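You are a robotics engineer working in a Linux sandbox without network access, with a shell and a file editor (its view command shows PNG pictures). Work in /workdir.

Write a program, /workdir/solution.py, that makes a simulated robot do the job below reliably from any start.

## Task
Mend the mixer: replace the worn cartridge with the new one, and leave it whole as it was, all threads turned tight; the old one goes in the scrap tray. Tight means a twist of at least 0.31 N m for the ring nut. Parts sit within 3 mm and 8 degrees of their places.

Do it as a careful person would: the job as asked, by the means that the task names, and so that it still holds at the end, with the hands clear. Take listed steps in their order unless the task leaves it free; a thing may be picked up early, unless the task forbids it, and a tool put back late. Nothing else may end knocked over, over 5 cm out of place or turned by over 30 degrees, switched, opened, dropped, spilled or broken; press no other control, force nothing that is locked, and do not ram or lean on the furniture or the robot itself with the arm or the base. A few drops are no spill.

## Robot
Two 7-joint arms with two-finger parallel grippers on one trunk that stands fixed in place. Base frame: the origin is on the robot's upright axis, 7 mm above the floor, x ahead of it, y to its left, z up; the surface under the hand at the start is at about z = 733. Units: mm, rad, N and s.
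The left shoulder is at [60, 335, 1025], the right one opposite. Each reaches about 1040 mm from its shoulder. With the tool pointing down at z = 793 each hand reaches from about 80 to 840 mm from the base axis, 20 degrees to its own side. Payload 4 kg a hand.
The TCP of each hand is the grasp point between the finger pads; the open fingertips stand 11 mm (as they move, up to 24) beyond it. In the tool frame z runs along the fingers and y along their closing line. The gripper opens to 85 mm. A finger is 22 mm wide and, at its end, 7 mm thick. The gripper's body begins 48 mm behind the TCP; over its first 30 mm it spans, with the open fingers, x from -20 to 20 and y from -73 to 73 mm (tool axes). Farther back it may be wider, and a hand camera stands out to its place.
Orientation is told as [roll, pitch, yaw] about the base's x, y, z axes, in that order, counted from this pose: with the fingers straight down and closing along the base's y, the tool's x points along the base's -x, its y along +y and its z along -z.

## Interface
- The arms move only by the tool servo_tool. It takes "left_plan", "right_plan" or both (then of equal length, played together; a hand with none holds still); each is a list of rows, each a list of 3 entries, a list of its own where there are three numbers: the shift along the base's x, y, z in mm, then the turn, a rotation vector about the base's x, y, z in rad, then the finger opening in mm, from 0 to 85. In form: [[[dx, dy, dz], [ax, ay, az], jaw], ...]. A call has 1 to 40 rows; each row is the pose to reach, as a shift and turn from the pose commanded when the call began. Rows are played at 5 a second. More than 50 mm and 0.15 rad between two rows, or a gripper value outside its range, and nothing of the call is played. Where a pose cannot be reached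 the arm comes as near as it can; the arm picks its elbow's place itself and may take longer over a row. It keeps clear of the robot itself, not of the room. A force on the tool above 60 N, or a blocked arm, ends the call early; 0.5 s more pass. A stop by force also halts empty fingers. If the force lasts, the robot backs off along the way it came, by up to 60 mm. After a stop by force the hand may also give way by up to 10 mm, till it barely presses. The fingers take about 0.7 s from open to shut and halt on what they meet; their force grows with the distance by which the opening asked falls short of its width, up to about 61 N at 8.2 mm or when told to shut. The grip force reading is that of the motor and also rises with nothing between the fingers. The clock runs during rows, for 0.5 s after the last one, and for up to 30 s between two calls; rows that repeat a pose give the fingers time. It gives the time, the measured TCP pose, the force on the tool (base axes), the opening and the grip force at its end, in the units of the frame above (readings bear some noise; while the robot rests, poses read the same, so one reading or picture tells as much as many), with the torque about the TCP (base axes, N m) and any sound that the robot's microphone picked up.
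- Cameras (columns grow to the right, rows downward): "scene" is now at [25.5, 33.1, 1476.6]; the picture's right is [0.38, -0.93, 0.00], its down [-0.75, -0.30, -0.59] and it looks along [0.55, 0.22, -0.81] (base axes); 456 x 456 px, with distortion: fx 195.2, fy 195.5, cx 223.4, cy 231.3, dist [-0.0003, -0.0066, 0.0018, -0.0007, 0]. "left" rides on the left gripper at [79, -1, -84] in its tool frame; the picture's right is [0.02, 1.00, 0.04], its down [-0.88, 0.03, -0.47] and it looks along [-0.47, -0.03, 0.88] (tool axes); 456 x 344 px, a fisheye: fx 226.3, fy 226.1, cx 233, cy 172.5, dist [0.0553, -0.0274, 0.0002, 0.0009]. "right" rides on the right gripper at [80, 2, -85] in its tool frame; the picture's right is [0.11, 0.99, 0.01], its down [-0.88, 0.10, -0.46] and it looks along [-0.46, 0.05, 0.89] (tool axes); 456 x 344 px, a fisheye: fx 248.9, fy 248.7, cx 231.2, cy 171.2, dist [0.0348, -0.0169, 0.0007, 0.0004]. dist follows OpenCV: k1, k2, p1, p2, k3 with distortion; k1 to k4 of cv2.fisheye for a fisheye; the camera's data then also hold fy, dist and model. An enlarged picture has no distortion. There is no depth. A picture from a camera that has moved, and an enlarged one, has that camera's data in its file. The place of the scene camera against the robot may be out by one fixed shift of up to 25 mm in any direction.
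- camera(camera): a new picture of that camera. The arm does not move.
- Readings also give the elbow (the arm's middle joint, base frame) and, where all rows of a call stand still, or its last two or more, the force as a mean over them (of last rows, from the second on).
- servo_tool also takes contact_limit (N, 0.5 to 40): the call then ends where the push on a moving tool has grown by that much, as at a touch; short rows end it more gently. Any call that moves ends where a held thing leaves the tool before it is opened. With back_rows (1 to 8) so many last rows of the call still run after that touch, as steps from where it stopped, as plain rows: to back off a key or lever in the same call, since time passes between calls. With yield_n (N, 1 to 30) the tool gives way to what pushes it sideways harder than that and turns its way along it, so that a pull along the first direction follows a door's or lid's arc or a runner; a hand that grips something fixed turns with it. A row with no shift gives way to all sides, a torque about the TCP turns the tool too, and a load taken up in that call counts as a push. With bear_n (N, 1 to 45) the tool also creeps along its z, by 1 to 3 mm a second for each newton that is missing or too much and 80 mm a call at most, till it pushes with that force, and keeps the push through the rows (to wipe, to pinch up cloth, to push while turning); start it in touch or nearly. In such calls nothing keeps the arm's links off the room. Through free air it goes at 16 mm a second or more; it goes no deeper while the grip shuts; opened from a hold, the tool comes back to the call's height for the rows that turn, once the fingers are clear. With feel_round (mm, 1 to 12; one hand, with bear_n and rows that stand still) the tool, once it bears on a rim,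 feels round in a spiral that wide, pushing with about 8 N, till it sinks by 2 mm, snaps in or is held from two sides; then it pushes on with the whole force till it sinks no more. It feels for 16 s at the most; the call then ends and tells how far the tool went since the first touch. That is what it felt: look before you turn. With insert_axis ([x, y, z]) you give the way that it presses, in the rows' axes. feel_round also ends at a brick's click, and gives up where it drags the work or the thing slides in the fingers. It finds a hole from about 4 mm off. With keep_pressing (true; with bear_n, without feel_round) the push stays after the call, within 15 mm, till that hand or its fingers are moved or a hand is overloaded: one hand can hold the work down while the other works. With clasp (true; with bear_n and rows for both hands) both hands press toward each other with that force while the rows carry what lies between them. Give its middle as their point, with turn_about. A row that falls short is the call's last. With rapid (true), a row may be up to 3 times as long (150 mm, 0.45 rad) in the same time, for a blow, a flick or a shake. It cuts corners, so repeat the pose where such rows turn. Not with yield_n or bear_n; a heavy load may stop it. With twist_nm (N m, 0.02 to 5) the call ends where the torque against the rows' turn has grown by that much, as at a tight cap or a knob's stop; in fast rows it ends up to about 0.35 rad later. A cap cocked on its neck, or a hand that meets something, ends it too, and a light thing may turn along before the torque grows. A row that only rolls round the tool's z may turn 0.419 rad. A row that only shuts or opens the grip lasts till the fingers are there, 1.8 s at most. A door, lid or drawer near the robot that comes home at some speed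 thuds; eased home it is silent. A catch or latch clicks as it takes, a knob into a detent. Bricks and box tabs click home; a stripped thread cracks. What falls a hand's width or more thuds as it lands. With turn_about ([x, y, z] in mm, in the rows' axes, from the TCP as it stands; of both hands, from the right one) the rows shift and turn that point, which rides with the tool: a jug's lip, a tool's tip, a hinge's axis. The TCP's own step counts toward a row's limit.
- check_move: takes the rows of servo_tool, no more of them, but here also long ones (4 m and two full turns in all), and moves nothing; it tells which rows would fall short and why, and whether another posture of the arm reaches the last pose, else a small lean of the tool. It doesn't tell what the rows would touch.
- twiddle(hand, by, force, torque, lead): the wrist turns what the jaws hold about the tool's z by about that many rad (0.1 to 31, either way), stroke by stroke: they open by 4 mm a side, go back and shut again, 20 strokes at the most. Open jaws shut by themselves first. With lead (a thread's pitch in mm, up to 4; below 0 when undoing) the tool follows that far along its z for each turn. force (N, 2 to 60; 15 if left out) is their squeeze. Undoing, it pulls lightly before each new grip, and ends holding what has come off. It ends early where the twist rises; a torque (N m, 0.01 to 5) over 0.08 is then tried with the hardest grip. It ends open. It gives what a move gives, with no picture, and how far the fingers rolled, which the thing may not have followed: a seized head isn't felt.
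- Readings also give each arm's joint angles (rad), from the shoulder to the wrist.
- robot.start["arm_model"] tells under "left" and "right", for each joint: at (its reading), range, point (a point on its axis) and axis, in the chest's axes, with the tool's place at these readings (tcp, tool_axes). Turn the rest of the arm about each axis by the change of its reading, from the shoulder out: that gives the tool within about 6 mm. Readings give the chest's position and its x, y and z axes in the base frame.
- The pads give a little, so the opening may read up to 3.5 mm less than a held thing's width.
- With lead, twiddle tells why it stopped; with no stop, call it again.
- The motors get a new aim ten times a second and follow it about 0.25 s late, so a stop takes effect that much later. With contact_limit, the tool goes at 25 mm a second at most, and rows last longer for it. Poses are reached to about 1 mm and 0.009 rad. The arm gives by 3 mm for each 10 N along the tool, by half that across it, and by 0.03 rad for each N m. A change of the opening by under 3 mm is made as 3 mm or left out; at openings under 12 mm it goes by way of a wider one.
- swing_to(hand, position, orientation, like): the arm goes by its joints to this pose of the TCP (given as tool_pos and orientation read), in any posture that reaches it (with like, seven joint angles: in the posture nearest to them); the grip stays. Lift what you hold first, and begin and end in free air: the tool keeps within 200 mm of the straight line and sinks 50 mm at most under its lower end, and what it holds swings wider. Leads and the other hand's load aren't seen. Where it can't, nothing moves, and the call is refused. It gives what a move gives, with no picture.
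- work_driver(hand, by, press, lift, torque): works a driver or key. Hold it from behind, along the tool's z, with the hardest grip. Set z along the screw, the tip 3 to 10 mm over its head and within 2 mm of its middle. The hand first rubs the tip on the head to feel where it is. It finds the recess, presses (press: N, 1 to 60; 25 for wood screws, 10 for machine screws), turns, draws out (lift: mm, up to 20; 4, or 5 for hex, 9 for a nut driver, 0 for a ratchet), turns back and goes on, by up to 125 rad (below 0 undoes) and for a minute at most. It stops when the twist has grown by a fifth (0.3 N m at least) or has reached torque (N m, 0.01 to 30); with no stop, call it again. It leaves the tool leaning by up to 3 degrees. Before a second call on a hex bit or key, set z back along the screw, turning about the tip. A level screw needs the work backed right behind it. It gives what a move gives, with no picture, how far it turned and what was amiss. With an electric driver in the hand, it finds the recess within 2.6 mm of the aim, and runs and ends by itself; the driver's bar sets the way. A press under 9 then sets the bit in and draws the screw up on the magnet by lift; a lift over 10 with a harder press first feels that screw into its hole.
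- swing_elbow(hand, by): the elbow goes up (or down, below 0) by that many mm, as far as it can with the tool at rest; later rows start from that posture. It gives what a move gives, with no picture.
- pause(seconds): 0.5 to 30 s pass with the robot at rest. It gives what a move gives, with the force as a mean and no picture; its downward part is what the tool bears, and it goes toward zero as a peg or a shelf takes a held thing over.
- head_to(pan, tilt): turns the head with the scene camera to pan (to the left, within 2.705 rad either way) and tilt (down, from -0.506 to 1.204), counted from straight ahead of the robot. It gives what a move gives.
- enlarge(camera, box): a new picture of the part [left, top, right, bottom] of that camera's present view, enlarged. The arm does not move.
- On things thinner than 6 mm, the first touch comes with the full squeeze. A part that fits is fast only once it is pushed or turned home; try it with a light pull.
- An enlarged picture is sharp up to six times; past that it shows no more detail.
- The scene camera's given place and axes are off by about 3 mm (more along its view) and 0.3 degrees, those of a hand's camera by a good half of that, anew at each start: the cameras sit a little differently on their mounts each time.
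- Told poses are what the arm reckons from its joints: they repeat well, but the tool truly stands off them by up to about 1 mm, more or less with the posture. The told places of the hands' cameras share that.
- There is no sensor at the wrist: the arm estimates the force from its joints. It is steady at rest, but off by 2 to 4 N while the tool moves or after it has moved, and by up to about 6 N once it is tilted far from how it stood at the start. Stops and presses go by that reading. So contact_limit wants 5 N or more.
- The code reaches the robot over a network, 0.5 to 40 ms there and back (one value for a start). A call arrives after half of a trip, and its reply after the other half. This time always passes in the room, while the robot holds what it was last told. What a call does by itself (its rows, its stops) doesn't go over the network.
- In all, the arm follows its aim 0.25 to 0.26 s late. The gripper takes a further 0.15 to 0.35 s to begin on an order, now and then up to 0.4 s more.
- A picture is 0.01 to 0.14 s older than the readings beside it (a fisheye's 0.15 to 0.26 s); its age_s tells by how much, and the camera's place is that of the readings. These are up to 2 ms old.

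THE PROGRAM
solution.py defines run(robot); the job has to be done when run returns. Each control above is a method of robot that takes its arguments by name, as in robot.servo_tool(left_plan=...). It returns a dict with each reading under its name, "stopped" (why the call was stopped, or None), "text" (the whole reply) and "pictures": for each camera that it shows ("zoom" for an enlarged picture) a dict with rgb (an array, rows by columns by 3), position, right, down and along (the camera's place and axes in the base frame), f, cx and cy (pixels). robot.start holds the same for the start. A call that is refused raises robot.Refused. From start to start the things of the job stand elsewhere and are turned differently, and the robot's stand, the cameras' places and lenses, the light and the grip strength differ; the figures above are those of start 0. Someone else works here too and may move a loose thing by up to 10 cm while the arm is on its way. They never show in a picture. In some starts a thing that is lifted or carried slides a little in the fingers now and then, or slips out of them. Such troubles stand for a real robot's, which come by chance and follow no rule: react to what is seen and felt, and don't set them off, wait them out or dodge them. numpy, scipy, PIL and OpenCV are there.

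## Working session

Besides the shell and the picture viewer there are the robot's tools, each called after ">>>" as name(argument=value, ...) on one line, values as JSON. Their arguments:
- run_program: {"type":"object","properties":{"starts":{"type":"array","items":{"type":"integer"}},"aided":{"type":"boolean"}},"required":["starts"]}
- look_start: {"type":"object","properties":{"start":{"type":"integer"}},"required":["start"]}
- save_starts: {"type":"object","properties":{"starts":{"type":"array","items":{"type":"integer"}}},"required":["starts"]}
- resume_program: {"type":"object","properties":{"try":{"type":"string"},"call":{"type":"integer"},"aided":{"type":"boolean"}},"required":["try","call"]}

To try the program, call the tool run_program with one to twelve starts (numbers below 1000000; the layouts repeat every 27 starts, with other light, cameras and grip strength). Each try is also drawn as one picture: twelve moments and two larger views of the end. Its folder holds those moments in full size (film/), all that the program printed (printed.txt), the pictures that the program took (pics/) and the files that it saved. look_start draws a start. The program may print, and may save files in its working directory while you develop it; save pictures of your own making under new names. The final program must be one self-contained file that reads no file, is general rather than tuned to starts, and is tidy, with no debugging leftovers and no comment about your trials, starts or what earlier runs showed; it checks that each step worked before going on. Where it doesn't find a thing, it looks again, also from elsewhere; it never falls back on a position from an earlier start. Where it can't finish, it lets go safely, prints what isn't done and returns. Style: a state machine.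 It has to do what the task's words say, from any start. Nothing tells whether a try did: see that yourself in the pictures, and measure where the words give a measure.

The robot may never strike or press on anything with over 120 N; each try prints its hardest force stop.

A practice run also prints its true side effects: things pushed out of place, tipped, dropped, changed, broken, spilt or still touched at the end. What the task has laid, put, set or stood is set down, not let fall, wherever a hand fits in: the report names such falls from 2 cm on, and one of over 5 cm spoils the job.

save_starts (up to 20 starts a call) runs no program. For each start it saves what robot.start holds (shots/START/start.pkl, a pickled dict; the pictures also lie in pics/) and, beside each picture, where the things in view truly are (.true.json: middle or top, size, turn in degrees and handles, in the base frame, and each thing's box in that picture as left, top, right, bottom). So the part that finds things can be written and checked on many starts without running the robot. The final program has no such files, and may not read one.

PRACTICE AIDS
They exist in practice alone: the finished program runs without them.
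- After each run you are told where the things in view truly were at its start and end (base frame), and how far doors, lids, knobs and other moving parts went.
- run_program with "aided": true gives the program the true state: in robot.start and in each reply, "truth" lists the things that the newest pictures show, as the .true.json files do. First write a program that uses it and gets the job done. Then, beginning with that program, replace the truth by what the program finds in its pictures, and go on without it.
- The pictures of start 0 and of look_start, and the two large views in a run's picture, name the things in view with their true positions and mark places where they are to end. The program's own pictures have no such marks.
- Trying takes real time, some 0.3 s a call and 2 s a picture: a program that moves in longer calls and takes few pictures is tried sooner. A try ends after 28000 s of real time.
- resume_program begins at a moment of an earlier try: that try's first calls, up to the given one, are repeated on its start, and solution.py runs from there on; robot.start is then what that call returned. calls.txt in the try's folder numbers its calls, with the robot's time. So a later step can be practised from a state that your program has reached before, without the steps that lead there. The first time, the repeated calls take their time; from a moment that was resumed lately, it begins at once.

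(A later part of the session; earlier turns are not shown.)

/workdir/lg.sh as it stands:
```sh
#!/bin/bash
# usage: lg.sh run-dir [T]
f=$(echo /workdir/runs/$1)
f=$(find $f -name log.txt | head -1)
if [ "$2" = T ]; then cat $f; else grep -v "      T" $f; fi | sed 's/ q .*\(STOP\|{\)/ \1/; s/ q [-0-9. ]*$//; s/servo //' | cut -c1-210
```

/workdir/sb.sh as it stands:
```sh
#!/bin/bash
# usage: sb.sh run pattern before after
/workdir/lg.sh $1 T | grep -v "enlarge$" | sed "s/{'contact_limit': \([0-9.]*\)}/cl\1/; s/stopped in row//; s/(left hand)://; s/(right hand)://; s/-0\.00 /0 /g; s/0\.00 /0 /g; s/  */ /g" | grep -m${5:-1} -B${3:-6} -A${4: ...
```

```bash
cd /workdir && ./sb.sh 020_start1 "== lift worn" 2 8; echo; ./sb.sh 020_start1 "== lift new" 2 6 3 | tail -22; for s in 0 3 4 5 6 8 10 11 12 13; do echo "-- $s"; ./sb.sh 020_start$s "== let_go new" 9 0 | grep " cl" | cut -c1-130; done
```

```text
 #140 l t226.9 8x[-0.1 0.0 -38.8|0 0 -0.00|39] cl10 -> 680.4 129.2 878.9 | -0.005 0.750 2.681 F -0.1 0.1 1.7 Tz 0.18 gap 38.9
 #141 l t228.6 2x[0.0 0.0 0.0|0 0 0.00|0] -> 680.3 129.5 878.8 | 0.007 0.752 2.691 F 0.0 -0.5 0.7 Tz 0.2 gap 22.3
== lift worn cartridge call 141 t 228.6 cpu 19 size 0.9848 level 747.5
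 #142 l t230.7 8x[0.0 0.0 46.0|0 0 0.00|0] -> 680.7 130.1 925.1 | 0.007 0.754 2.688 F -1.6 -1.5 -1.3 Tz 0.15 gap 22.3
 T worn cartridge [692.0, 123.0, 899.0] -86.0 1 [863.0, 935.0]
 fit see_held sup 0.53 d [ 0.58 -0.62 -0.99] deg [ 0.11 0.01 -0.85] at [692.64 124.47 864.55] yaw -87.1 cpu 0.2
 fit see_held sup 0.38 d [ 0.23 0.09 -1.93] deg [-0.07 -0.97 0.44] at [692.07 124.1 863.61] yaw -85.8 cpu 0.2
== choose worn cartridge call 143 t 230.7 cpu 19 size 0.9848 level 747.5
== scrap worn cartridge call 143 t 230.7 cpu 19 size 0.9848 level 747.5
 T worn cartridge [692.0, 123.0, 899.0] -86.0 1 [863.0, 934.0]
 #145 l t232.3 3x[0.0 0.0 12.0|0 0 0.00|0] -> 680.2 129.5 937.4 | 0.007 0.754 2.688 F -1.1 -0.2 -1.4 Tz 0.09 gap 22.3

== choose new cartridge call 221 t 352.6 cpu 41 size 0.9848 level 747.5
== fit new cartridge call 221 t 352.6 cpu 41 size 0.9848 level 747.5
--
 #247 l t388.1 5x[-0.0 -0.0 -22.8|0 0 0.00|39] cl10 -> 677.8 128.0 892.6 | 0.005 0.897 2.925 F -1.6 -0.4 1.2 Tz 0.19 gap 38.9
 #248 l t390.0 2x[0.0 0.0 0.0|0 0 0.00|0] -> 677.6 127.1 893.8 | 0.009 0.897 2.925 F 0.0 -2.3 1.3 Tz 0.11 gap 22.3
== lift new cartridge call 248 t 390.0 cpu 44 size 0.9848 level 747.5
 #249 l t392.2 8x[0.0 0.0 46.0|0 0 0.00|0] -> 678.2 127.4 939.3 | 0.006 0.897 2.925 F -0.4 0.4 -1.4 Tz -0.1 gap 22.3
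 T new cartridge [693.0, 123.0, 915.0] -87.0 1 [879.0, 950.0]
 fit see_held sup 0.60 d [-0.03 -0.52 -1.02] deg [-0.02 -0.68 0.45] at [692.81 124.44 880.18] yaw -87.2 cpu 0.2
 fit see_held sup 0.60 d [-0.1 -0.54 -1.39] deg [-0.01 -0.73 0.46] at [692.85 124.45 879.81] yaw -87.2 cpu 0.2
== choose new cartridge call 250 t 392.2 cpu 44 size 0.9848 level 747.5
== park new cartridge call 250 t 392.2 cpu 44 size 0.9848 level 747.5
--
 #271 l t424.1 2x[0.0 0.0 0.0|0 0 0.00|0] -> 519.3 -40.4 808.5 | 0.000 0.002 1.615 F -0.3 -1.7 1.2 Tz 0.21 gap 22.3
 T new cartridge [519.0, -42.0, 783.0] -87.0 0 [747.0, 818.0]
== lift new cartridge call 271 t 424.1 cpu 52 size 0.9848 level 747.5
 #272 l t426.2 8x[0.0 0.0 46.0|0 0 0.00|0] -> 519.4 -40.4 855.0 | 0.000 0.002 1.615 F -0.5 1.1 -0.4 Tz 0.01 gap 22.3
 T new cartridge [519.0, -42.0, 829.0] -87.0 0 [794.0, 865.0]
 fit see_held sup 0.67 d [ 0.41 0.43 -0.24] deg [-0.31 0.07 0.19] at [519.37 -40.27 793.84] yaw -87.3 cpu 0.2
== choose new cartridge call 273 t 426.2 cpu 52 size 0.9848 level 747.5
== fit new cartridge call 273 t 426.2 cpu 52 size 0.9848 level 747.5
 #275 l t428.1 6x[0.0 0.0 83.7|0 0 0.00|0] -> 519.2 -40.7 937.8 | -0.004 -0.003 1.614 F -1.8 -0.8 -0.7 Tz 0.07 gap 22.3
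-- 0
 #173 l t268.1 12x[-0.1 0.0 -47.1|0 0 -0.00|0] cl6.0 -> 649.4 428.8 887.7 | -0.003 -0.002 1.684 F 0.6 1.8 1.1 Tz 0.18 gap 23.1 STO
 #174 l t270.6 9x[0.0 -0.2 -33.5|0 0 -0.00|0] cl15 -> 649.9 428.9 866.9 | 0.003 -0.007 1.683 F 1.6 -0.8 0.5 Tz 0.0 gap 23.1 STOP 9
-- 3
 #176 l t278.5 12x[0.2 -0.2 -47.5|0 0 -0.00|0] cl6.0 -> 697.9 66.7 893.1 | -0.008 0.003 1.482 F 1.5 -1.1 -2.0 Tz -0.12 gap 22.3 ST
 #177 l t281.2 9x[0.2 0.3 -32.2|0 0 -0.00|0] cl15 -> 698.2 67.1 873.4 | -0.011 0.003 1.482 F 0.7 0.5 0.9 Tz 0.16 gap 22.3 STOP 9 t
-- 4
 #183 l t301.1 12x[0.1 -0.0 -47.3|0 0 0.00|0] cl6.0 -> 599.9 229.2 893.2 | -0.005 -0.003 1.808 F 0.8 -1.8 -0.2 Tz 0.18 gap 22.0 ST
 #184 l t302.6 8x[-0.1 -0.2 -31.9|0 0.01 0.00|0] cl15 -> 600.2 229.2 887.6 | 0.004 -0.007 1.808 F 0.0 -0.7 -1.6 Tz 0.05 gap 22.0 S
 #185 l t305.1 9x[-0.4 -0.2 -35.4|0 0 0.00|0] cl28 -> 600.3 229.5 873.4 | -0.002 -0.005 1.808 F 0.1 -1.1 0.7 Tz -0.07 gap 22.0 STO
-- 5
 #180 l t283.5 12x[0.1 -0.2 -47.1|0 0 -0.00|0] cl6.0 -> 634.8 49.3 885.9 | 0.002 0.000 1.483 F 0.2 -0.1 0.9 Tz 0.12 gap 22.4 STOP 
 #181 l t284.9 9x[0.3 -0.5 -33.0|0 0 0.00|0] cl15 -> 635.1 48.7 884.4 | -0.002 -0.002 1.483 F 1.5 0.5 -2.5 Tz 0.13 gap 22.4 STOP 4
 #182 l t287.1 11x[-0.0 0.1 -40.6|0 0 0.00|0] cl28 -> 635.5 48.6 880.7 | -0.004 -0.002 1.485 F -0.8 1.1 1.6 Tz -0.12 gap 22.4 STOP
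 #183 l t290.2 12x[-0.4 0.2 -45.3|0 0 -0.00|0] cl40 -> 635.4 48.3 865.4 | -0.004 -0.004 1.485 F -0.6 0.9 1.5 Tz 0.09 gap 22.4 STOP
-- 6
 #210 r t336.9 12x[-0.2 0.0 -47.2|0 0 0.00|0] cl6.0 -> 632.7 -102.4 889.5 | 0.003 -0.007 1.681 F 0.8 0.0 3.0 Tz -0.11 gap 23.2 STO
 #211 r t338.5 9x[-0.5 0.1 -34.1|0 0 0.00|0] cl15 -> 632.7 -102.1 884.3 | 0.003 -0.009 1.679 F 0.5 -0.4 3.0 Tz 0.17 gap 23.2 STOP 
 #212 r t341.1 10x[-0.5 -0.2 -38.0|0 0 0.00|0] cl28 -> 632.8 -102.1 868.0 | 0.002 -0.005 1.684 F -1.6 0.0 1.8 Tz 0.07 gap 23.2 STO
-- 8
 #246 l t396.4 12x[-0.1 0.2 -47.5|0 0 -0.00|0] cl6.0 -> 723.1 169.7 889.3 | -0.003 -0.005 1.452 F 2.3 0.9 2.4 Tz -0.07 gap 22.5 ST
 #247 l t398.1 8x[-0.2 0.4 -31.8|0 0 -0.00|0] cl15 -> 723.1 170.0 883.1 | -0.003 -0.005 1.452 F 1.2 -0.6 2.2 Tz 0.02 gap 22.5 STOP
 #248 l t400.4 9x[-0.2 0.1 -34.7|0 0 -0.00|0] cl28 -> 723.1 170.2 869.0 | -0.007 -0.003 1.443 F -3.5 0.2 25.0 Tz -0.1 gap 22.5
-- 10
 #173 l t270.9 12x[0.0 -0.0 -47.5|0 0 0.00|0] cl6.0 -> 684.5 349.4 877.9 | 0.003 -0.007 0.979 F -0.6 1.3 1.8 Tz 0.0 gap 23.2 STOP 
 #174 l t272.0 3x[-0.5 -0.1 -11.4|0 0 0.00|0] cl15 -> 684.4 349.6 877.9 | 0.002 -0.005 0.986 F -2.0 2.1 16.3 Tz 0.0 gap 23.2
-- 11
 #175 l t283.3 12x[-0.0 -0.0 -47.3|0 0 -0.00|0] cl6.0 -> 633.3 82.2 894.0 | 0.004 -0.005 0.698 F 0.4 1.2 1.1 Tz 0.11 gap 22.8 STOP
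 #176 l t284.8 9x[-0.4 0.2 -33.9|0 0 -0.00|0] cl15 -> 633.4 81.7 888.6 | 0.000 -0.005 0.698 F 0.7 1.1 -5.8 Tz 0.15 gap 22.8 STOP 5
 #177 l t287.3 10x[-0.5 0.7 -37.6|0 0 -0.00|0] cl28 -> 633.2 82.1 872.8 | -0.011 -0.010 0.695 F -3.6 3.0 23.9 Tz 0.06 gap 22.8
-- 12
 #185 l t294.2 12x[-0.1 0.0 -47.4|0 0 -0.00|0] cl6.0 -> 695.3 194.1 876.1 | -0.002 0.002 1.621 F -2.2 -2.3 -2.5 Tz 0.23 gap 22.4 S
 #186 l t296.1 7x[-0.1 0.4 -25.1|0 0 -0.00|0] cl15 -> 695.3 194.1 862.7 | 0.002 0.002 1.613 F -2.4 -1.4 12.4 Tz 0.27 gap 22.4
-- 13
 #184 l t286.4 12x[0.2 -0.2 -47.4|0 0 0.00|0] cl6.0 -> 627.5 138.1 878.1 | -0.002 -0.002 1.447 F 1.6 -0.5 -0.4 Tz -0.13 gap 22.3 S
 #185 l t288.8 9x[-0.4 0.1 -32.3|0 0 0.00|0] cl15 -> 627.4 138.1 858.0 | 0.000 0.002 1.457 F 0.8 -1.0 1.9 Tz -0.1 gap 22.3 STOP 9 
```

```bash
cd /workdir && wc -l dev/src/*.py && cat dev/src/a_base.py dev/src/b_view.py dev/src/c_solid.py
```

```text
  119 dev/src/a_base.py
  128 dev/src/b_view.py
  249 dev/src/c_solid.py
  132 dev/src/d_things.py
  165 dev/src/e_arm.py
  228 dev/src/f_bench.py
  156 dev/src/g_plan.py
  447 dev/src/h_job.py
 1624 total
"""Replace the worn cartridge of a mixer tap.

A state machine takes off the lever, stop ring, dome and ring nut, puts the worn cartridge
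in the scrap tray, fits the new one and builds the mixer up again. Things are located by
fitting their shapes to the edges in the hand cameras' pictures, and every step is checked
by sight or by feel. Units are mm, rad, N and N m; a pose is a 4 x 4 matrix.
"""
import math
from collections import deque
from dataclasses import dataclass, replace
from enum import Enum, auto
from functools import cached_property, lru_cache
from operator import itemgetter

import cv2
import numpy as np
from scipy import ndimage
from scipy.spatial.transform import Rotation

UP = np.array([0.0, 0.0, 1.0])
first = itemgetter(0)


class Setback(Exception):
    """A step did not work; it is worth looking again and retrying."""


# ---------------------------------------------------------------- poses

def frame(axes=np.eye(3), origin=(0, 0, 0)):
    pose = np.eye(4)
    pose[:3, :3], pose[:3, 3] = axes, origin
    return pose


def shift(x=0.0, y=0.0, z=0.0):
    return frame(origin=(x, y, z))


def turn(x=0.0, y=0.0, z=0.0):
    return frame(Rotation.from_rotvec([x, y, z]).as_matrix())


def inv(pose):
    return np.linalg.inv(pose)


def apply(pose, points):
    return np.asarray(points, float) @ pose[:3, :3].T + pose[:3, 3]


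def norm(vectors):
    return np.linalg.norm(vectors, axis=-1)


def unit(vectors):
    return vectors / (norm(vectors)[..., None] + 1e-12)


def wrap(angle):
    return (angle + math.pi) % math.tau - math.pi


def turn_between(a, b):
    """Rotation vector, in base axes, that takes pose a's axes to pose b's."""
    return Rotation.from_matrix(b[:3, :3] @ a[:3, :3].T).as_rotvec()


def between(a, b, share):
    """The pose that share of the straight way from a to b."""
    axes = (turn(*turn_between(a, b) * share) @ a)[:3, :3]
    return frame(axes, a[:3, 3] + (b[:3, 3] - a[:3, 3]) * share)


def apart(a, b):
    """Distance and angle between two poses."""
    return norm(a[:3, 3] - b[:3, 3]), norm(turn_between(a, b))


def close(a, b, distance, angle):
    return norm(a[:3, 3] - b[:3, 3]) < distance and norm(turn_between(a, b)) < angle


def heading(pose):
    """How far a pose is turned about the vertical, judged by its y axis."""
    return math.atan2(-pose[0, 1], pose[1, 1])


def upright(position, yaw=0.0):
    return shift(*position) @ turn(z=yaw)


def turn_about(centre, angle):
    """The motion that turns things about the vertical through the centre."""
    return upright(centre, angle) @ shift(*-centre)


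def tilt(pose):
    return math.acos(np.clip(pose[2, 2], -1, 1))


def tool_pose(position, yaw=0.0, lean=0.0):
    """Fingers down; at yaw 0 the camera is on the robot's side, and lean points them away."""
    return upright(position, yaw) @ turn(y=math.pi - lean)


def grid(*axes):
    return np.stack(np.meshgrid(*axes, indexing="ij"), -1).reshape(-1, len(axes))


def around(reach, step):
    return np.arange(-round(reach / step), round(reach / step) + 1) * step


def circle(radius, z, count):
    angle = (np.arange(count) + 0.5) * math.tau / count
    return np.stack([radius * np.cos(angle), radius * np.sin(angle), np.full(count, z)], -1)


# ---------------------------------------------------------------- pictures

class View:
    """A picture with its camera's place and lens."""

    BINS = 12

    def __init__(self, picture, correction=np.eye(4), screens=()):
        self.rgb = np.asarray(picture["rgb"], np.float32)
        self.size = np.array(self.rgb.shape[1::-1])
        axes = np.column_stack([picture[key] for key in ("right", "down", "along")])
        self.pose = frame(axes, picture["position"]) @ correction
        self.focal = np.array([picture["f"], picture.get("fy", picture["f"])])
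        self.centre = np.array([picture["cx"], picture["cy"]])
        self.dist, self.fisheye = picture.get("dist"), picture.get("model") == "fisheye"
        self.screens = list(screens)        # bodies that ride with the camera and hide things

    @property
    def eye(self):
        return self.pose[:3, 3]

    def project(self, points, pose=None):
        x, y, z = np.moveaxis(apply(inv(self.pose if pose is None else pose), points), -1, 0)
        k = self.dist
        if self.fisheye:
            r = np.hypot(x, y) + 1e-9
            t = np.minimum(np.arctan2(r, z), 1.4)
            gain = t * (1 + k[0] * t**2 + k[1] * t**4 + k[2] * t**6 + k[3] * t**8) / r
            u, v = x * gain, y * gain
        else:
            u, v = x / np.maximum(z, 1), y / np.maximum(z, 1)
            if k is not None:
                r2 = np.minimum(u * u + v * v, 4)
                gain = 1 + k[0] * r2 + k[1] * r2**2 + k[4] * r2**3 + 2 * k[2] * v + 2 * k[3] * u
                u, v = u * gain + k[3] * r2, v * gain + k[2] * r2
        return np.stack([u, v], -1) * self.focal + self.centre

    def on_level(self, pixels, z):
        """Where the rays through these pixels of a wide view meet the level z."""
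        flat = np.ascontiguousarray((pixels - self.centre) / self.focal)
        flat = cv2.fisheye.undistortPoints(flat[None], np.eye(3), np.array(self.dist, float))[0]
        rays = np.column_stack([flat, np.ones(len(flat))]) @ self.pose[:3, :3].T
        return self.eye + rays * ((z - self.eye[2]) / np.minimum(rays[:, 2:], -0.01))

    def shows(self, pixels, border=3):
        return np.all((pixels >= border) & (pixels < self.size - 1 - border), -1)

    def lookup(self, pixels):
        """Row and column indices of the nearest pixels."""
        index = np.clip(np.rint(pixels), 0, self.size - 1).astype(int)
        return index[..., 1], index[..., 0]

    def pixels_per_mm(self, point):
        return self.focal[0] / norm(point - self.eye)

    def sample(self, mask, points):
        """Which points are in view and fall on the mask."""
        pixels = self.project(points)
        return mask[self.lookup(pixels)] & self.shows(pixels)

    def cover(self, bodies=()):
        """Mask of the pixels that the hand and these bodies take up."""
        mask = np.zeros(self.rgb.shape[:2], np.uint8)
        for body in [*self.screens, *bodies]:
            for piece in body.pieces():
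                pixels = np.rint(self.project(piece.skin())).astype(np.int32)
                cv2.fillConvexPoly(mask, cv2.convexHull(pixels), 1)
        return ndimage.binary_dilation(mask, iterations=2)

    @cached_property
    def tones(self):
        """Red, green and blue as shares of the table's colour, which fills most of a wide view."""
        smooth = cv2.GaussianBlur(self.rgb, (0, 0), 1.0) + 3
        width, height = self.size
        middle = smooth[:height // 2, width // 5:-width // 5].reshape(-1, 3)
        table = np.median(middle[middle.sum(1) > 0.7 * np.median(middle.sum(1))], 0)
        return np.moveaxis(smooth / table, -1, 0)

    @cached_property
    def bare(self):
        """Mask of the bare table: the largest stretch of its colour that no edge crosses."""
        plain = (self.tones.min(0) > 0.5) & (self.tones.max(0) < 1.2 * self.tones.min(0))
        place, _, nearest = self.edges
        plain[self.lookup(place[np.unique(nearest)])] = False
        label, _ = ndimage.label(ndimage.distance_transform_edt(plain) > 7)
        largest = np.argmax(np.bincount(label.ravel(), minlength=2)[1:]) + 1
        return ndimage.distance_transform_edt(label != largest) < 7

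    @cached_property
    def edges(self):
        """Sub-pixel place and weight of the edge pixels, and per direction the nearest one."""
        red, green, blue = np.moveaxis(self.rgb, -1, 0)
        planes = [cv2.GaussianBlur((red + green + blue) / 3, (0, 0), 1.3),
                  cv2.GaussianBlur((red - green) / 2.5, (0, 0), 1.8),
                  cv2.GaussianBlur((red + green - 2 * blue) / 4.5, (0, 0), 1.8)]
        gx = np.array([cv2.Sobel(plane, -1, 1, 0, scale=1 / 8) for plane in planes])
        gy = np.array([cv2.Sobel(plane, -1, 0, 1, scale=1 / 8) for plane in planes])
        xx, yy, xy = (gx * gx).sum(0), (gy * gy).sum(0), (gx * gy).sum(0)
        strength, angle = np.sqrt(xx + yy), 0.5 * np.arctan2(2 * xy, xx - yy)
        normal = np.dstack([np.cos(angle), np.sin(angle)])
        pixels = np.dstack(np.meshgrid(*map(np.arange, self.size))).astype(np.float32)
        ahead, behind = (cv2.remap(strength, pixels + side * normal, None, cv2.INTER_LINEAR)
                         for side in (1, -1))
        floor = max(2.6 * np.median(strength), 0.6)
        ridge = (strength > floor) & (strength >= ahead) & (strength > behind)
        _, label, stats, _ = cv2.connectedComponentsWithStats(ridge.astype(np.uint8))
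        ridge &= stats[label, cv2.CC_STAT_AREA] >= 8
        offset = 0.5 * (ahead - behind) / np.maximum(2 * strength - ahead - behind, 1e-6)
        place = pixels + normal * np.clip(offset, -0.5, 0.5)[..., None]
        nearest = []
        for k in range(self.BINS):
            alike = ridge & (np.abs(np.sin(angle - k * math.pi / self.BINS)) < 0.33)
            alike[0, 0] = True
            _, rank = cv2.distanceTransformWithLabels(
                (~alike).astype(np.uint8), cv2.DIST_L2, 5, labelType=cv2.DIST_LABEL_PIXEL)
            nearest.append(np.flatnonzero(alike).astype(np.int32)[rank - 1])
        weight = np.clip(strength / (4 * floor), 0.4, 1)
        return place.reshape(-1, 2), weight.ravel(), np.array(nearest)

    def match(self, pixels, normals):
        """The way from each pixel to the nearest edge with that normal, and the edge's weight."""
        place, weight, nearest = self.edges
        angle = np.arctan2(normals[..., 1], normals[..., 0])
        direction = np.rint(angle * self.BINS / math.pi).astype(int) % self.BINS
        index = nearest[(direction, *self.lookup(pixels))]
        return place[index] - pixels, weight[index] * self.shows(pixels)


# ---------------------------------------------------------------- shapes

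class Lathe:
    """A solid of revolution about z, given by its closed (radius, height) section."""

    CELL, PAD = 0.125, 2.0

    def __init__(self, *section):
        self.section = np.array(section, float)

    @cached_property
    def field(self):
        low = self.section.min(0) - self.PAD
        cells = np.ceil((self.section.max(0) + self.PAD - low) / self.CELL).astype(int)
        corners = self.section - [self.PAD, 0] * (self.section[:, :1] == 0)
        inside = np.zeros(cells[::-1], np.uint8)
        cv2.fillPoly(inside, [np.rint((corners - low) / self.CELL).astype(np.int32)], 1)
        signed = ndimage.distance_transform_edt(1 - inside) - ndimage.distance_transform_edt(inside)
        return low, signed.T * self.CELL

    def distance(self, points):
        low, signed = self.field
        r = (np.hypot(points[..., 0], points[..., 1]) - low[0]) / self.CELL
        z = (points[..., 2] - low[1]) / self.CELL
        i, j = np.clip(r, 0, signed.shape[0] - 1), np.clip(z, 0, signed.shape[1] - 1)
        beyond = np.hypot(r - i, z - j) * self.CELL
        return signed[(i + 0.5).astype(int), (j + 0.5).astype(int)] + beyond

    def edges(self, eye):
        """Points and tangents of the rims, and of the side lines as they appear from the eye."""
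        for r, z in self.section[self.section[:, 0] > 0]:
            points = circle(r, z, int(12 + 2 * r))
            yield points, np.cross(UP, points) / r
        for (r0, z0), (r1, z1) in zip(self.section, self.section[1:]):
            if z1 - z0 > 3 and np.hypot(*eye[:2]) > r0 + 1:
                half = math.acos(r0 / np.hypot(*eye[:2]))
                for angle in math.atan2(eye[1], eye[0]) + np.array([-half, half]):
                    out = np.array([math.cos(angle), math.sin(angle), 0])
                    yield line(r0 * out + z0 * UP, r1 * out + z1 * UP)


class Prism:
    """A convex outline (anticlockwise) drawn out from low to high along one axis."""

    def __init__(self, outline, low, high, axis=2, sharp=True):
        self.outline, self.low, self.high = np.array(outline, float), low, high
        self.axes = np.roll(np.eye(3), 2 - axis, 0)
        self.sharp = sharp

    def distance(self, points):
        u, v, w = np.moveaxis(points @ self.axes.T, -1, 0)
        result = np.maximum(self.low - w, w - self.high)
        for a, b in zip(self.outline, np.roll(self.outline, -1, 0)):
            along = unit(b - a)
            result = np.maximum(result, (u - a[0]) * along[1] - (v - a[1]) * along[0])
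        return result

    def edges(self, eye):
        following = np.roll(self.outline, -1, 0)
        (du, dv), (u, v) = (following - self.outline).T, (self.axes[:2] @ eye - self.outline).T
        facing = u * dv > v * du
        for a, b, grazed in zip(self.outline, following, facing != np.roll(facing, 1)):
            for w in (self.low, self.high):
                yield line(np.append(a, w) @ self.axes, np.append(b, w) @ self.axes)
            if self.sharp or grazed:
                yield line(np.append(a, self.low) @ self.axes, np.append(a, self.high) @ self.axes)


class Spot:
    """A round mark on a level face."""

    def __init__(self, x, y, z, radius):
        self.centre, self.radius = np.array([x, y, z]), radius

    def distance(self, points):
        return norm(points - self.centre)

    def edges(self, eye):
        rim = circle(1, 0, 20)
        yield self.centre + self.radius * rim, np.cross(UP, rim)


def line(a, b):
    count = max(int(1.8 * math.sqrt(norm(b - a)) - 1), 0)
    points = a + np.outer((np.arange(count) + 0.5) / max(count, 1), b - a)
    return points, np.tile(unit(b - a), (count, 1))


def box(x, y, z):
    return Prism([(x[0], y[0]), (x[1], y[0]), (x[1], y[1]), (x[0], y[1])], *z)


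def bar(x, y, z, radius):
    """A box whose edges along x are rounded."""
    rim = circle(radius, 0, 12)[:, :2]
    centres = np.where(rim > 0, np.array([y[1], z[1]]) - radius, np.array([y[0], z[0]]) + radius)
    return Prism(centres + rim, *x, axis=0, sharp=False)


class Body:
    """A shape (a list of the pieces above) at a pose and a size."""

    def __init__(self, shape, pose, size=1.0):
        self.shape, self.pose, self.size = shape, pose, size

    def moved(self, motion):
        return Body(self.shape, motion @ self.pose, self.size)

    def pieces(self):
        return [Body([piece], self.pose, self.size) for piece in self.shape]

    def distance(self, points):
        local = apply(inv(self.pose), points) / self.size
        return np.min([piece.distance(local) for piece in self.shape], 0) * self.size

    def edges(self, eye):
        eye = apply(inv(self.pose), eye) / self.size
        points, tangents = zip(*(edge for piece in self.shape for edge in piece.edges(eye)))
        return (apply(self.pose, np.concatenate(points) * self.size),
                np.concatenate(tangents) @ self.pose[:3, :3].T)

    def skin(self):
        return self.edges(self.pose[:3, 3])[0]


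def in_sight(points, eye, bodies):
    """Which points can be seen from the eye, by marching along their rays."""
    rays, length = unit(eye - points), norm(eye - points)
    gone, seen = np.full(len(points), 0.7), np.ones(len(points), bool)
    live = np.arange(len(points))
    while len(live) and bodies:
        at = points[live] + rays[live] * gone[live, None]
        free = np.min([body.distance(at) for body in bodies], 0)
        seen[live] = free > -0.2
        gone[live] += np.maximum(free, 0.7 + 0.04 * gone[live])
        live = live[seen[live] & (gone[live] < length[live])]
    return seen


# ---------------------------------------------------------------- fitting shapes to pictures

class Outline:
    """The edges that some bodies show in some views, as one rigid thing with its own frame."""

    def __init__(self, views, bodies, pose, others=()):
        self.pose, self.samples = pose, []
        for view in views:
            points, tangents = map(np.concatenate, zip(*(b.edges(view.eye) for b in bodies)))
            keep = view.shows(view.project(points))
            keep[keep] = in_sight(points[keep], view.eye, [*bodies, *others, *view.screens])
            points, tangents = points[keep], tangents[keep]
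            along = view.project(points + 0.1 * tangents) - view.project(points)
            scale = view.pixels_per_mm(points)
            keep = norm(along) > 0.025 * scale
            if keep.any():
                self.samples.append((view, apply(inv(pose), points[keep]),
                                     unit(along[keep] @ [[0, -1], [1, 0]]), np.median(scale)))
        self.count = sum(len(sample[1]) for sample in self.samples)

    def support(self, tolerance=0.5, moves=np.eye(4)[None]):
        """For each move in the own frame, the share of the outline that lies on picture edges."""
        total = np.zeros(len(moves))
        poses = self.pose @ moves
        for view, points, normals, scale in self.samples:
            moved = points @ poses[:, :3, :3].transpose(0, 2, 1) + poses[:, None, :3, 3]
            pixels = view.project(moved)
            way, weight = view.match(pixels, np.broadcast_to(normals, pixels.shape))
            near = 1 - (norm(way) / max(tolerance * scale, 1.8))**2
            total += (np.sqrt(weight) * np.maximum(near, 0)).sum(1)
        return total / max(self.count, 30)

    def settle(self, spread, tolerances, prior):
        """Least-squares shift and turn onto the edges, drawn gently toward the prior."""
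        step = np.zeros(6)
        for tolerance in tolerances:
            matrix, vector = np.eye(6), (prior - step) / np.maximum(spread, 1e-9)
            for view, points, normals, scale in self.samples:
                local = apply(step_pose(step), points)
                pixels = view.project(apply(self.pose, local))
                way, weight = view.match(pixels, normals)
                limit = max(tolerance * scale, 2.0)
                weight = weight * (np.maximum(1 - (norm(way) / limit)**2, 0) / limit)**2
                motions = ([np.broadcast_to(axis, local.shape) for axis in np.eye(3)]
                           + [np.cross(axis, local - step[:3]) for axis in np.eye(3)])
                nudged = view.project(apply(self.pose, local + 1e-3 * np.array(motions)))
                slope = ((nudged - pixels) * normals).sum(-1) * 1e3 * spread[:, None]
                matrix += (slope * weight) @ slope.T
                vector += (slope * weight) @ (way * normals).sum(-1)
            step += np.linalg.solve(matrix, vector) * spread
        return step


def step_pose(step):
    return shift(*step[:3]) @ turn(*step[3:])


def moves(x=(0,), y=(0,), z=(0,), pitch=(0,), yaw=(0,)):
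    """Every combination of these shifts and turns, as poses."""
    values = grid(x, y, z, pitch, yaw)
    poses = np.tile(np.eye(4), (len(values), 1, 1))
    poses[:, :3, :3] = Rotation.from_euler("yz", values[:, 3:]).as_matrix()
    poses[:, :3, 3] = values[:, :3]
    return poses


def sightwise(view, pivot, reach):
    """Moves within this reach: close together across the line of sight, wide apart along it."""
    poses = moves(around(reach, 1.2), around(reach, 1.2), around(min(reach, 12), 4))
    eye = apply(inv(pivot), view.eye)
    poses[:, :2, 3] += poses[:, 2:3, 3] * eye[:2] / eye[2]
    return poses


class Fit:
    """The motion that lays some bodies onto the edges in the views, and how well it does.

    It starts from the best of the moves in search. The spread tells how far each of the
    three shifts and three turns may then be off; 0 fixes it. Both count in the pivot's frame.
    """

    def __init__(self, views, bodies, pivot, spread, search=None, catch=1.5, others=()):
        def outline_at(pose):
            return Outline(views, [body.moved(pose @ inv(pivot)) for body in bodies], pose, others)

        outline, gone = outline_at(pivot), np.zeros(6)
        if search is not None:
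            scores = np.concatenate([outline.support(catch, batch) for batch
                                     in np.array_split(search, len(search) // 100 + 1)])
            outline = outline_at(pivot @ search[np.argmax(scores)])
        for tolerances in (np.geomspace(catch, 0.8, 8), np.geomspace(0.8, 0.4, 5)):
            step = outline.settle(np.array(spread, float), tolerances, -gone)
            outline, gone = outline_at(outline.pose @ step_pose(step)), gone + step
        self.motion, self.support = outline.pose @ inv(pivot), outline.support()[0]


def best_turn(views, body, others=(), tolerance=0.6):
    """The body's pose, turned about its axis to where its unround pieces fit the views best."""
    def evidence(pose):
        round_piece, *rest = Body(body.shape, pose, body.size).pieces()
        outline = Outline(views, rest, pose, [round_piece, *others])
        supports = outline.support(tolerance, nudges)
        found = supports.max() * max(outline.count, 30) - 0.3 * outline.count
        return found, pose @ nudges[supports.argmax()]

    nudges = moves(yaw=around(0.1, 0.01))
    turns = [body.pose @ turn(z=angle) for angle in np.arange(0, math.tau, 0.2)]
    return max(map(evidence, turns), key=first)[1]
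```

```bash
cd /workdir && cat dev/src/d_things.py dev/src/e_arm.py
```

```text
# ---------------------------------------------------------------- the things

# Each shape stands on z = 0 with its round piece first; keys point along x, spout and handle
# against it. The true size differs by some percent and is measured.
MIXER = [
    Lathe((0, 3.3), (28.8, 3.3), (28.8, 10.4), (25.7, 10.4), (25.7, 94.6), (25.1, 95.2),
          (20, 95.2), (20, 103.8), (19.1, 104.7), (18.2, 104.7), (17.3, 103.8), (17.3, 71.2),
          (0, 71.2)),
    box((-59, 59), (-47.4, 47.4), (0, 3.2)),
    bar((-119.7, -20), (-17.1, 17.1), (50, 71), 6)]
CARTRIDGE = [
    Lathe((0, 0), (15.4, 0), (16.7, 1.3), (16.7, 33.9), (16.1, 34.5), (11.45, 34.5),
          (11.45, 45.9), (10.45, 46.9), (8.6, 46.9), (8.6, 53.6), (7.6, 54.6), (0, 54.6)),
    box((-4.35, 4.35), (-4.35, 4.35), (54.6, 70.4)),
    box((15, 19.4), (-2.5, 2.5), (1.9, 32.6))]
NUT = [Lathe((20.3, 0), (22.85, 0), (22.85, 12.3), (22.05, 13.1), (12.3, 13.1), (12.3, 8.7),
             (20.3, 8.7))]
DOME = [Lathe((23.6, 0), (25.8, 0), (25.8, 16.05), (22.9, 20), (15.1, 20), (15.1, 16.3),
              (23.6, 15.3))]
RING = [Lathe((9, 0), (13.9, 0), (13.9, 8.25), (9.9, 8.25), (9, 7.3))]
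LEVER = [
    Lathe((23, 0), (25.7, 0), (25.7, 27.3), (22.95, 30.6), (0, 30.6), (0, 20), (23, 20)),
    bar((-86.7, -22), (-11.3, 11.3), (23.4, 29.1), 1.7),
    Spot(-13.3, 3.8, 30.6, 2.4), Spot(-13.3, -3.8, 30.6, 2.4)]


def tray_shape(length, width, height=30, wall=7):
    x, y = length / 2, width / 2
    return [box((-x, x), (-y, y), (0, 4)),
            box((-x, wall - x), (-y, y), (0, height)), box((x - wall, x), (-y, y), (0, height)),
            box((-x, x), (-y, wall - y), (0, height)), box((-x, x), (y - wall, y), (0, height))]


def is_black(red, green, blue):
    return np.maximum(red, green) < 0.42


def is_red(red, green, blue):
    return (red > 1.7 * green) & (red > 1.6 * blue) & (red > 0.3)


def is_brass(red, green, blue):
    return (green > 1.6 * blue) & (red < 1.8 * green)


def is_blue(red, green, blue):
    return (blue > 1.8 * red) & (blue > 1.3 * green) & (blue > 0.4)


def is_tan(red, green, blue):
    return (red > 1.15 * blue) & (red < 1.4 * green) & (0.25 < green) & (green < 0.85)


class Place(Enum):
    MIXER = "on the mixer"
    TABLE = "on the table"
    TRAY = "in the scrap tray"
    HAND = "in the hand"
    UNKNOWN = "not found"


@dataclass(eq=False)
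class Part:
    name: str
    shape: list
    colour: object
    seat: float                     # height of its underside on the mixer
    hold: float                     # height over its underside at which it is gripped
    width: float                    # across that place
    lift: float                     # the rise that takes it clear of the mixer
    snug: float                     # the last stretch to its seat, over which it may resist
    tug: float                      # the pull that may be needed to get it off
    sag: float = 0.0                # its tilt on the mixer
    place: Place = Place.MIXER
    pose: object = None

    @property
    def keyed(self):
        return len(self.shape) > 1

    @property
    def radius(self):
        return self.shape[0].section[:, 0].max()

    @property
    def middle(self):
        return self.shape[0].section[:, 1].max() / 2


# ---------------------------------------------------------------- the hand

PAD_CORNER = 4.8


def fingertip(gap):
    """How far the fingertips stand beyond the TCP at this opening."""
    return math.sqrt(57.15**2 - (gap / 2 - 5.3)**2) - 32.2


def pad_shape(gap):
    tip, face = fingertip(gap), gap / 2 + 0.27
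    corner = [(tip - PAD_CORNER * (1 - math.sin(a)), PAD_CORNER * (1 - math.cos(a)) - 11)
              for a in np.linspace(0, math.pi / 2, 5)]
    side = [(tip - 37.5, -11), *corner]
    outline = side + [(z, -x) for z, x in reversed(side)]
    return [Prism(outline, *sorted([sign * (face + inner), sign * (face + outer)]), 1, False)
            for sign in (-1, 1) for inner, outer in ((0, 1.57), (1.57, 6.62))]


@lru_cache(maxsize=None)
def gripper_shape(gap):
    tip, face = fingertip(gap), gap / 2
    shape = [box((-20, 20), (-45, 45), (-105, -48))]
    for sign in (-1, 1):
        for half, across, along in (
                (11, (face, face + 7), (tip - 38, tip)),
                (11, (face + 7, face + 14), (tip - 43, tip - 7)),
                (20, (face, face + 31), (-60, tip - 41)),
                (20, (20, 65 + gap / 8), (-98, -55))):
            shape.append(box((-half, half), sorted(sign * np.array(across)), along))
    return shape


@lru_cache(maxsize=None)
def hand_skin(gap):
    """Points on the gripper, wrist and camera, in the tool's frame."""
    rest = [Lathe((0, -200), (46, -200), (46, -150), (40, -100), (0, -100)),
            box((-53, -30), (-15, 15), (-127, -85)), box((66, 101), (-14, 14), (-121, -80)),
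            box((35, 80), (-46, 46), (-175, -140))]
    return Body(gripper_shape(gap) + rest, np.eye(4)).skin()[::2]


class Arm:
    """One arm with its gripper and camera."""

    WRIST = 309.5                   # from the TCP back to the wrist
    REACH = 728.0                   # from the shoulder to the wrist
    SPIN = 2.45                     # of the hand, either way from where its camera faces outward
    TOUCH = 6.0

    def __init__(self, robot, side):
        self.robot, self.side = robot, side
        self.outward = 1 if side == "left" else -1
        self.shoulder = np.array([60.0, 330.0 * self.outward, 1025.0])
        self.jaw = 85.0
        self.idle_twists = deque(maxlen=12)
        self.read(robot.start)
        self.aim = self.pose
        self.lens = View(robot.start["pictures"][side])
        self.mount = inv(self.pose) @ self.lens.pose
        self.correction = np.eye(4)
        self.resting = False
        self.refused = []           # goals that the arm turned out not to reach

    def read(self, reply):
        axes = Rotation.from_euler("xyz", reply[f"{self.side}_orientation"]).as_matrix()
        self.pose = frame(axes, reply[f"{self.side}_tool_pos"]) @ turn(y=math.pi)
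        self.gap = min(reply[f"{self.side}_finger_gap"], 85.0)
        twist = reply[f"{self.side}_torque"][2]
        if self.jaw > 0:
            self.idle_twists.append(twist)
        self.twist = twist - np.mean(self.idle_twists)

    # where the hand can be

    def to_wrist(self, pose):
        return pose[:3, 3] - self.WRIST * pose[:3, 2] - self.shoulder

    def bearing(self, pose):
        x, y, _ = self.to_wrist(pose)
        return math.atan2(y, x)

    def spin(self, pose):
        return wrap(heading(pose) - self.bearing(pose) - math.pi)

    def reaches(self, pose):
        wrist = self.to_wrist(pose)
        return (norm(wrist) <= self.REACH and norm(wrist[:2]) > 280
                and abs(self.spin(pose)) <= self.SPIN
                and not any(close(pose, goal, 30, 0.2) for goal in self.refused))

    def strength(self, pose):
        """The upward pull that the shoulder's motor has left over from the arm's own weight."""
        out = norm(pose[:2, 3] - self.shoulder[:2])
        return (37500 - 28 * norm(self.to_wrist(pose)[:2])) / out - 13.5

    def drawn_in(self, pose):
        """The pose, moved level toward the shoulder as far as the arm's length demands."""
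        x, y, z = self.to_wrist(pose)
        share = min(math.sqrt(max(self.REACH**2 - z**2, 0)) / math.hypot(x, y) - 1, 0)
        return shift(x * share, y * share) @ pose

    def route(self, goal, height):
        """Corners of the way up to that height, across, and down to the goal."""
        start, end = (self.drawn_in(shift(z=height - pose[2, 3]) @ pose)
                      for pose in (self.aim, goal))
        swing = self.spin(end) + self.bearing(end) - self.spin(start) - self.bearing(start)
        halfway = tool_pose((start[:3, 3] + end[:3, 3]) / 2, heading(start) + swing / 2)
        return [start, self.drawn_in(halfway), end, goal] if abs(swing) > 2.6 else [start, end, goal]

    # moving

    def row(self, pose):
        return [(pose[:3, 3] - self.aim[:3, 3]).tolist(), turn_between(self.aim, pose).tolist(),
                float(self.jaw)]

    def servo(self, rows, goal, **options):
        """Plays the rows, which end at the goal. Returns why they stopped early, or None."""
        reply = self.robot.servo_tool(**{f"{self.side}_plan": rows}, **options)
        self.read(reply)
        self.aim = self.pose if reply["stopped"] else goal
        return reply["stopped"]

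    def slide(self, goal, step, **options):
        """Goes straight to the goal at an even pace, for moves in touch with something."""
        distance, angle = apart(self.aim, goal)
        count = min(math.ceil(max(distance / step, angle / 0.1, 1)), 40)
        rows = [self.row(between(self.aim, goal, (k + 1) / count)) for k in range(count)]
        return self.servo(rows, goal, **options)

    def move(self, goal):
        """Goes straight to the goal through free air, easing in and out."""
        distance, angle = apart(self.aim, goal)
        count = min(math.ceil(max(distance / 26, math.sqrt(distance) / 2, angle / 0.095, 1)), 39)
        shares = np.minimum(np.arange(1, count + 2) / count, 1)
        rows = [self.row(between(self.aim, goal, s * s * (3 - 2 * s))) for s in shares]
        stopped = self.servo(rows, goal)
        distance, angle = apart(self.pose, goal)
        # The commanded pose is not told; it is the mean about which the measured ones scatter.
        self.aim = between(self.aim, self.pose, 0.5 if distance < 1.5 else 1)
        if stopped or distance > 8 or angle > 0.08:
            raise Setback(stopped or "the hand fell short of its goal")

    def can_follow(self, corners):
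        rows = [self.row(between(a, b, share)) for a, b in zip([self.aim, *corners], corners)
                for share in np.linspace(0.2, 1, 5)]
        for before, row in zip(rows, rows[1:]):
            if norm(np.subtract(row[1], before[1])) > math.pi:      # past half a turn
                row[1] = (row[1] - math.tau * unit(np.array(row[1]))).tolist()
        return "fall short" not in self.robot.check_move(**{f"{self.side}_plan": rows})["text"]

    def revolve(self, centre, angle, rise=0.0, step=0.14, rest=0, **options):
        """Turns the hand about the vertical through the centre."""
        count = math.ceil(abs(angle) / step)
        shares = np.minimum(np.arange(1, count + rest + 1) / count, 1).tolist()
        rows = [[[0, 0, rise * s], [0, 0, angle * s], float(self.jaw)] for s in shares]
        goal = shift(z=rise) @ turn_about(centre, angle) @ self.aim
        return self.servo(rows, goal, turn_about=(centre - self.aim[:3, 3]).tolist(), **options)

    def set_jaw(self, opening):
        self.jaw = min(opening, 85.0)
        self.servo([self.row(self.aim)] * 2, self.aim)

    def lower_elbow(self):
        """With the elbow out to the side, less of a pull falls on the shoulder's motor."""
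        self.read(self.robot.swing_elbow(hand=self.side, by=-70))

    def rest(self):
        """Swings from high above the table to the arm's own side, with the elbow up."""
        bearing = 0.5 * self.outward
        position = self.shoulder + [430 * math.cos(bearing), 430 * math.sin(bearing), 75]
        spin = math.copysign(1.7, self.spin(self.pose))
        self.read(self.robot.swing_to(
            hand=self.side, position=position.tolist(),
            orientation=[0, 0, wrap(bearing + math.pi + spin)],
            like=[-0.5, 0.3, 0, 1.4, 0, 1.5, -spin * self.outward]))
        self.aim, self.resting = self.pose, True

    # looking

    def screens(self):
        return [Body(gripper_shape(round(self.gap)), self.pose)]

    def view(self):
        picture = self.robot.camera(camera=self.side)["pictures"][self.side]
        return View(picture, self.correction, self.screens())

    def zoom(self, point, radius):
        camera = self.pose @ self.mount @ self.correction
        half = int(np.clip(self.lens.focal[0] * radius / norm(point - camera[:3, 3]), 38, 170))
        x, y = np.clip(self.lens.project(point, camera), half, self.lens.size - half).astype(int)
        reply = self.robot.enlarge(
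            camera=self.side, box=[int(x - half), int(y - half), int(x + half), int(y + half)])
        return View(reply["pictures"]["zoom"], self.correction, self.screens())

    def calibrate(self):
        """Corrects the camera's given place by where it sees the open finger pads."""
        views = [self.zoom(apply(self.pose, (3, y, -6)), 27) for y in (-44, 44)]
        for view in views:
            view.screens = []
        camera = views[0].pose
        fit = Fit(views, [Body(pad_shape(85), self.pose)], frame(self.pose[:3, :3], camera[:3, 3]),
                  [3, 3, 3, 0.003, 0.003, 0.003], moves(around(6, 1), around(5, 1), around(7, 1)))
        if fit.support > 0.5:
            self.correction = self.correction @ inv(camera) @ inv(fit.motion) @ camera
```

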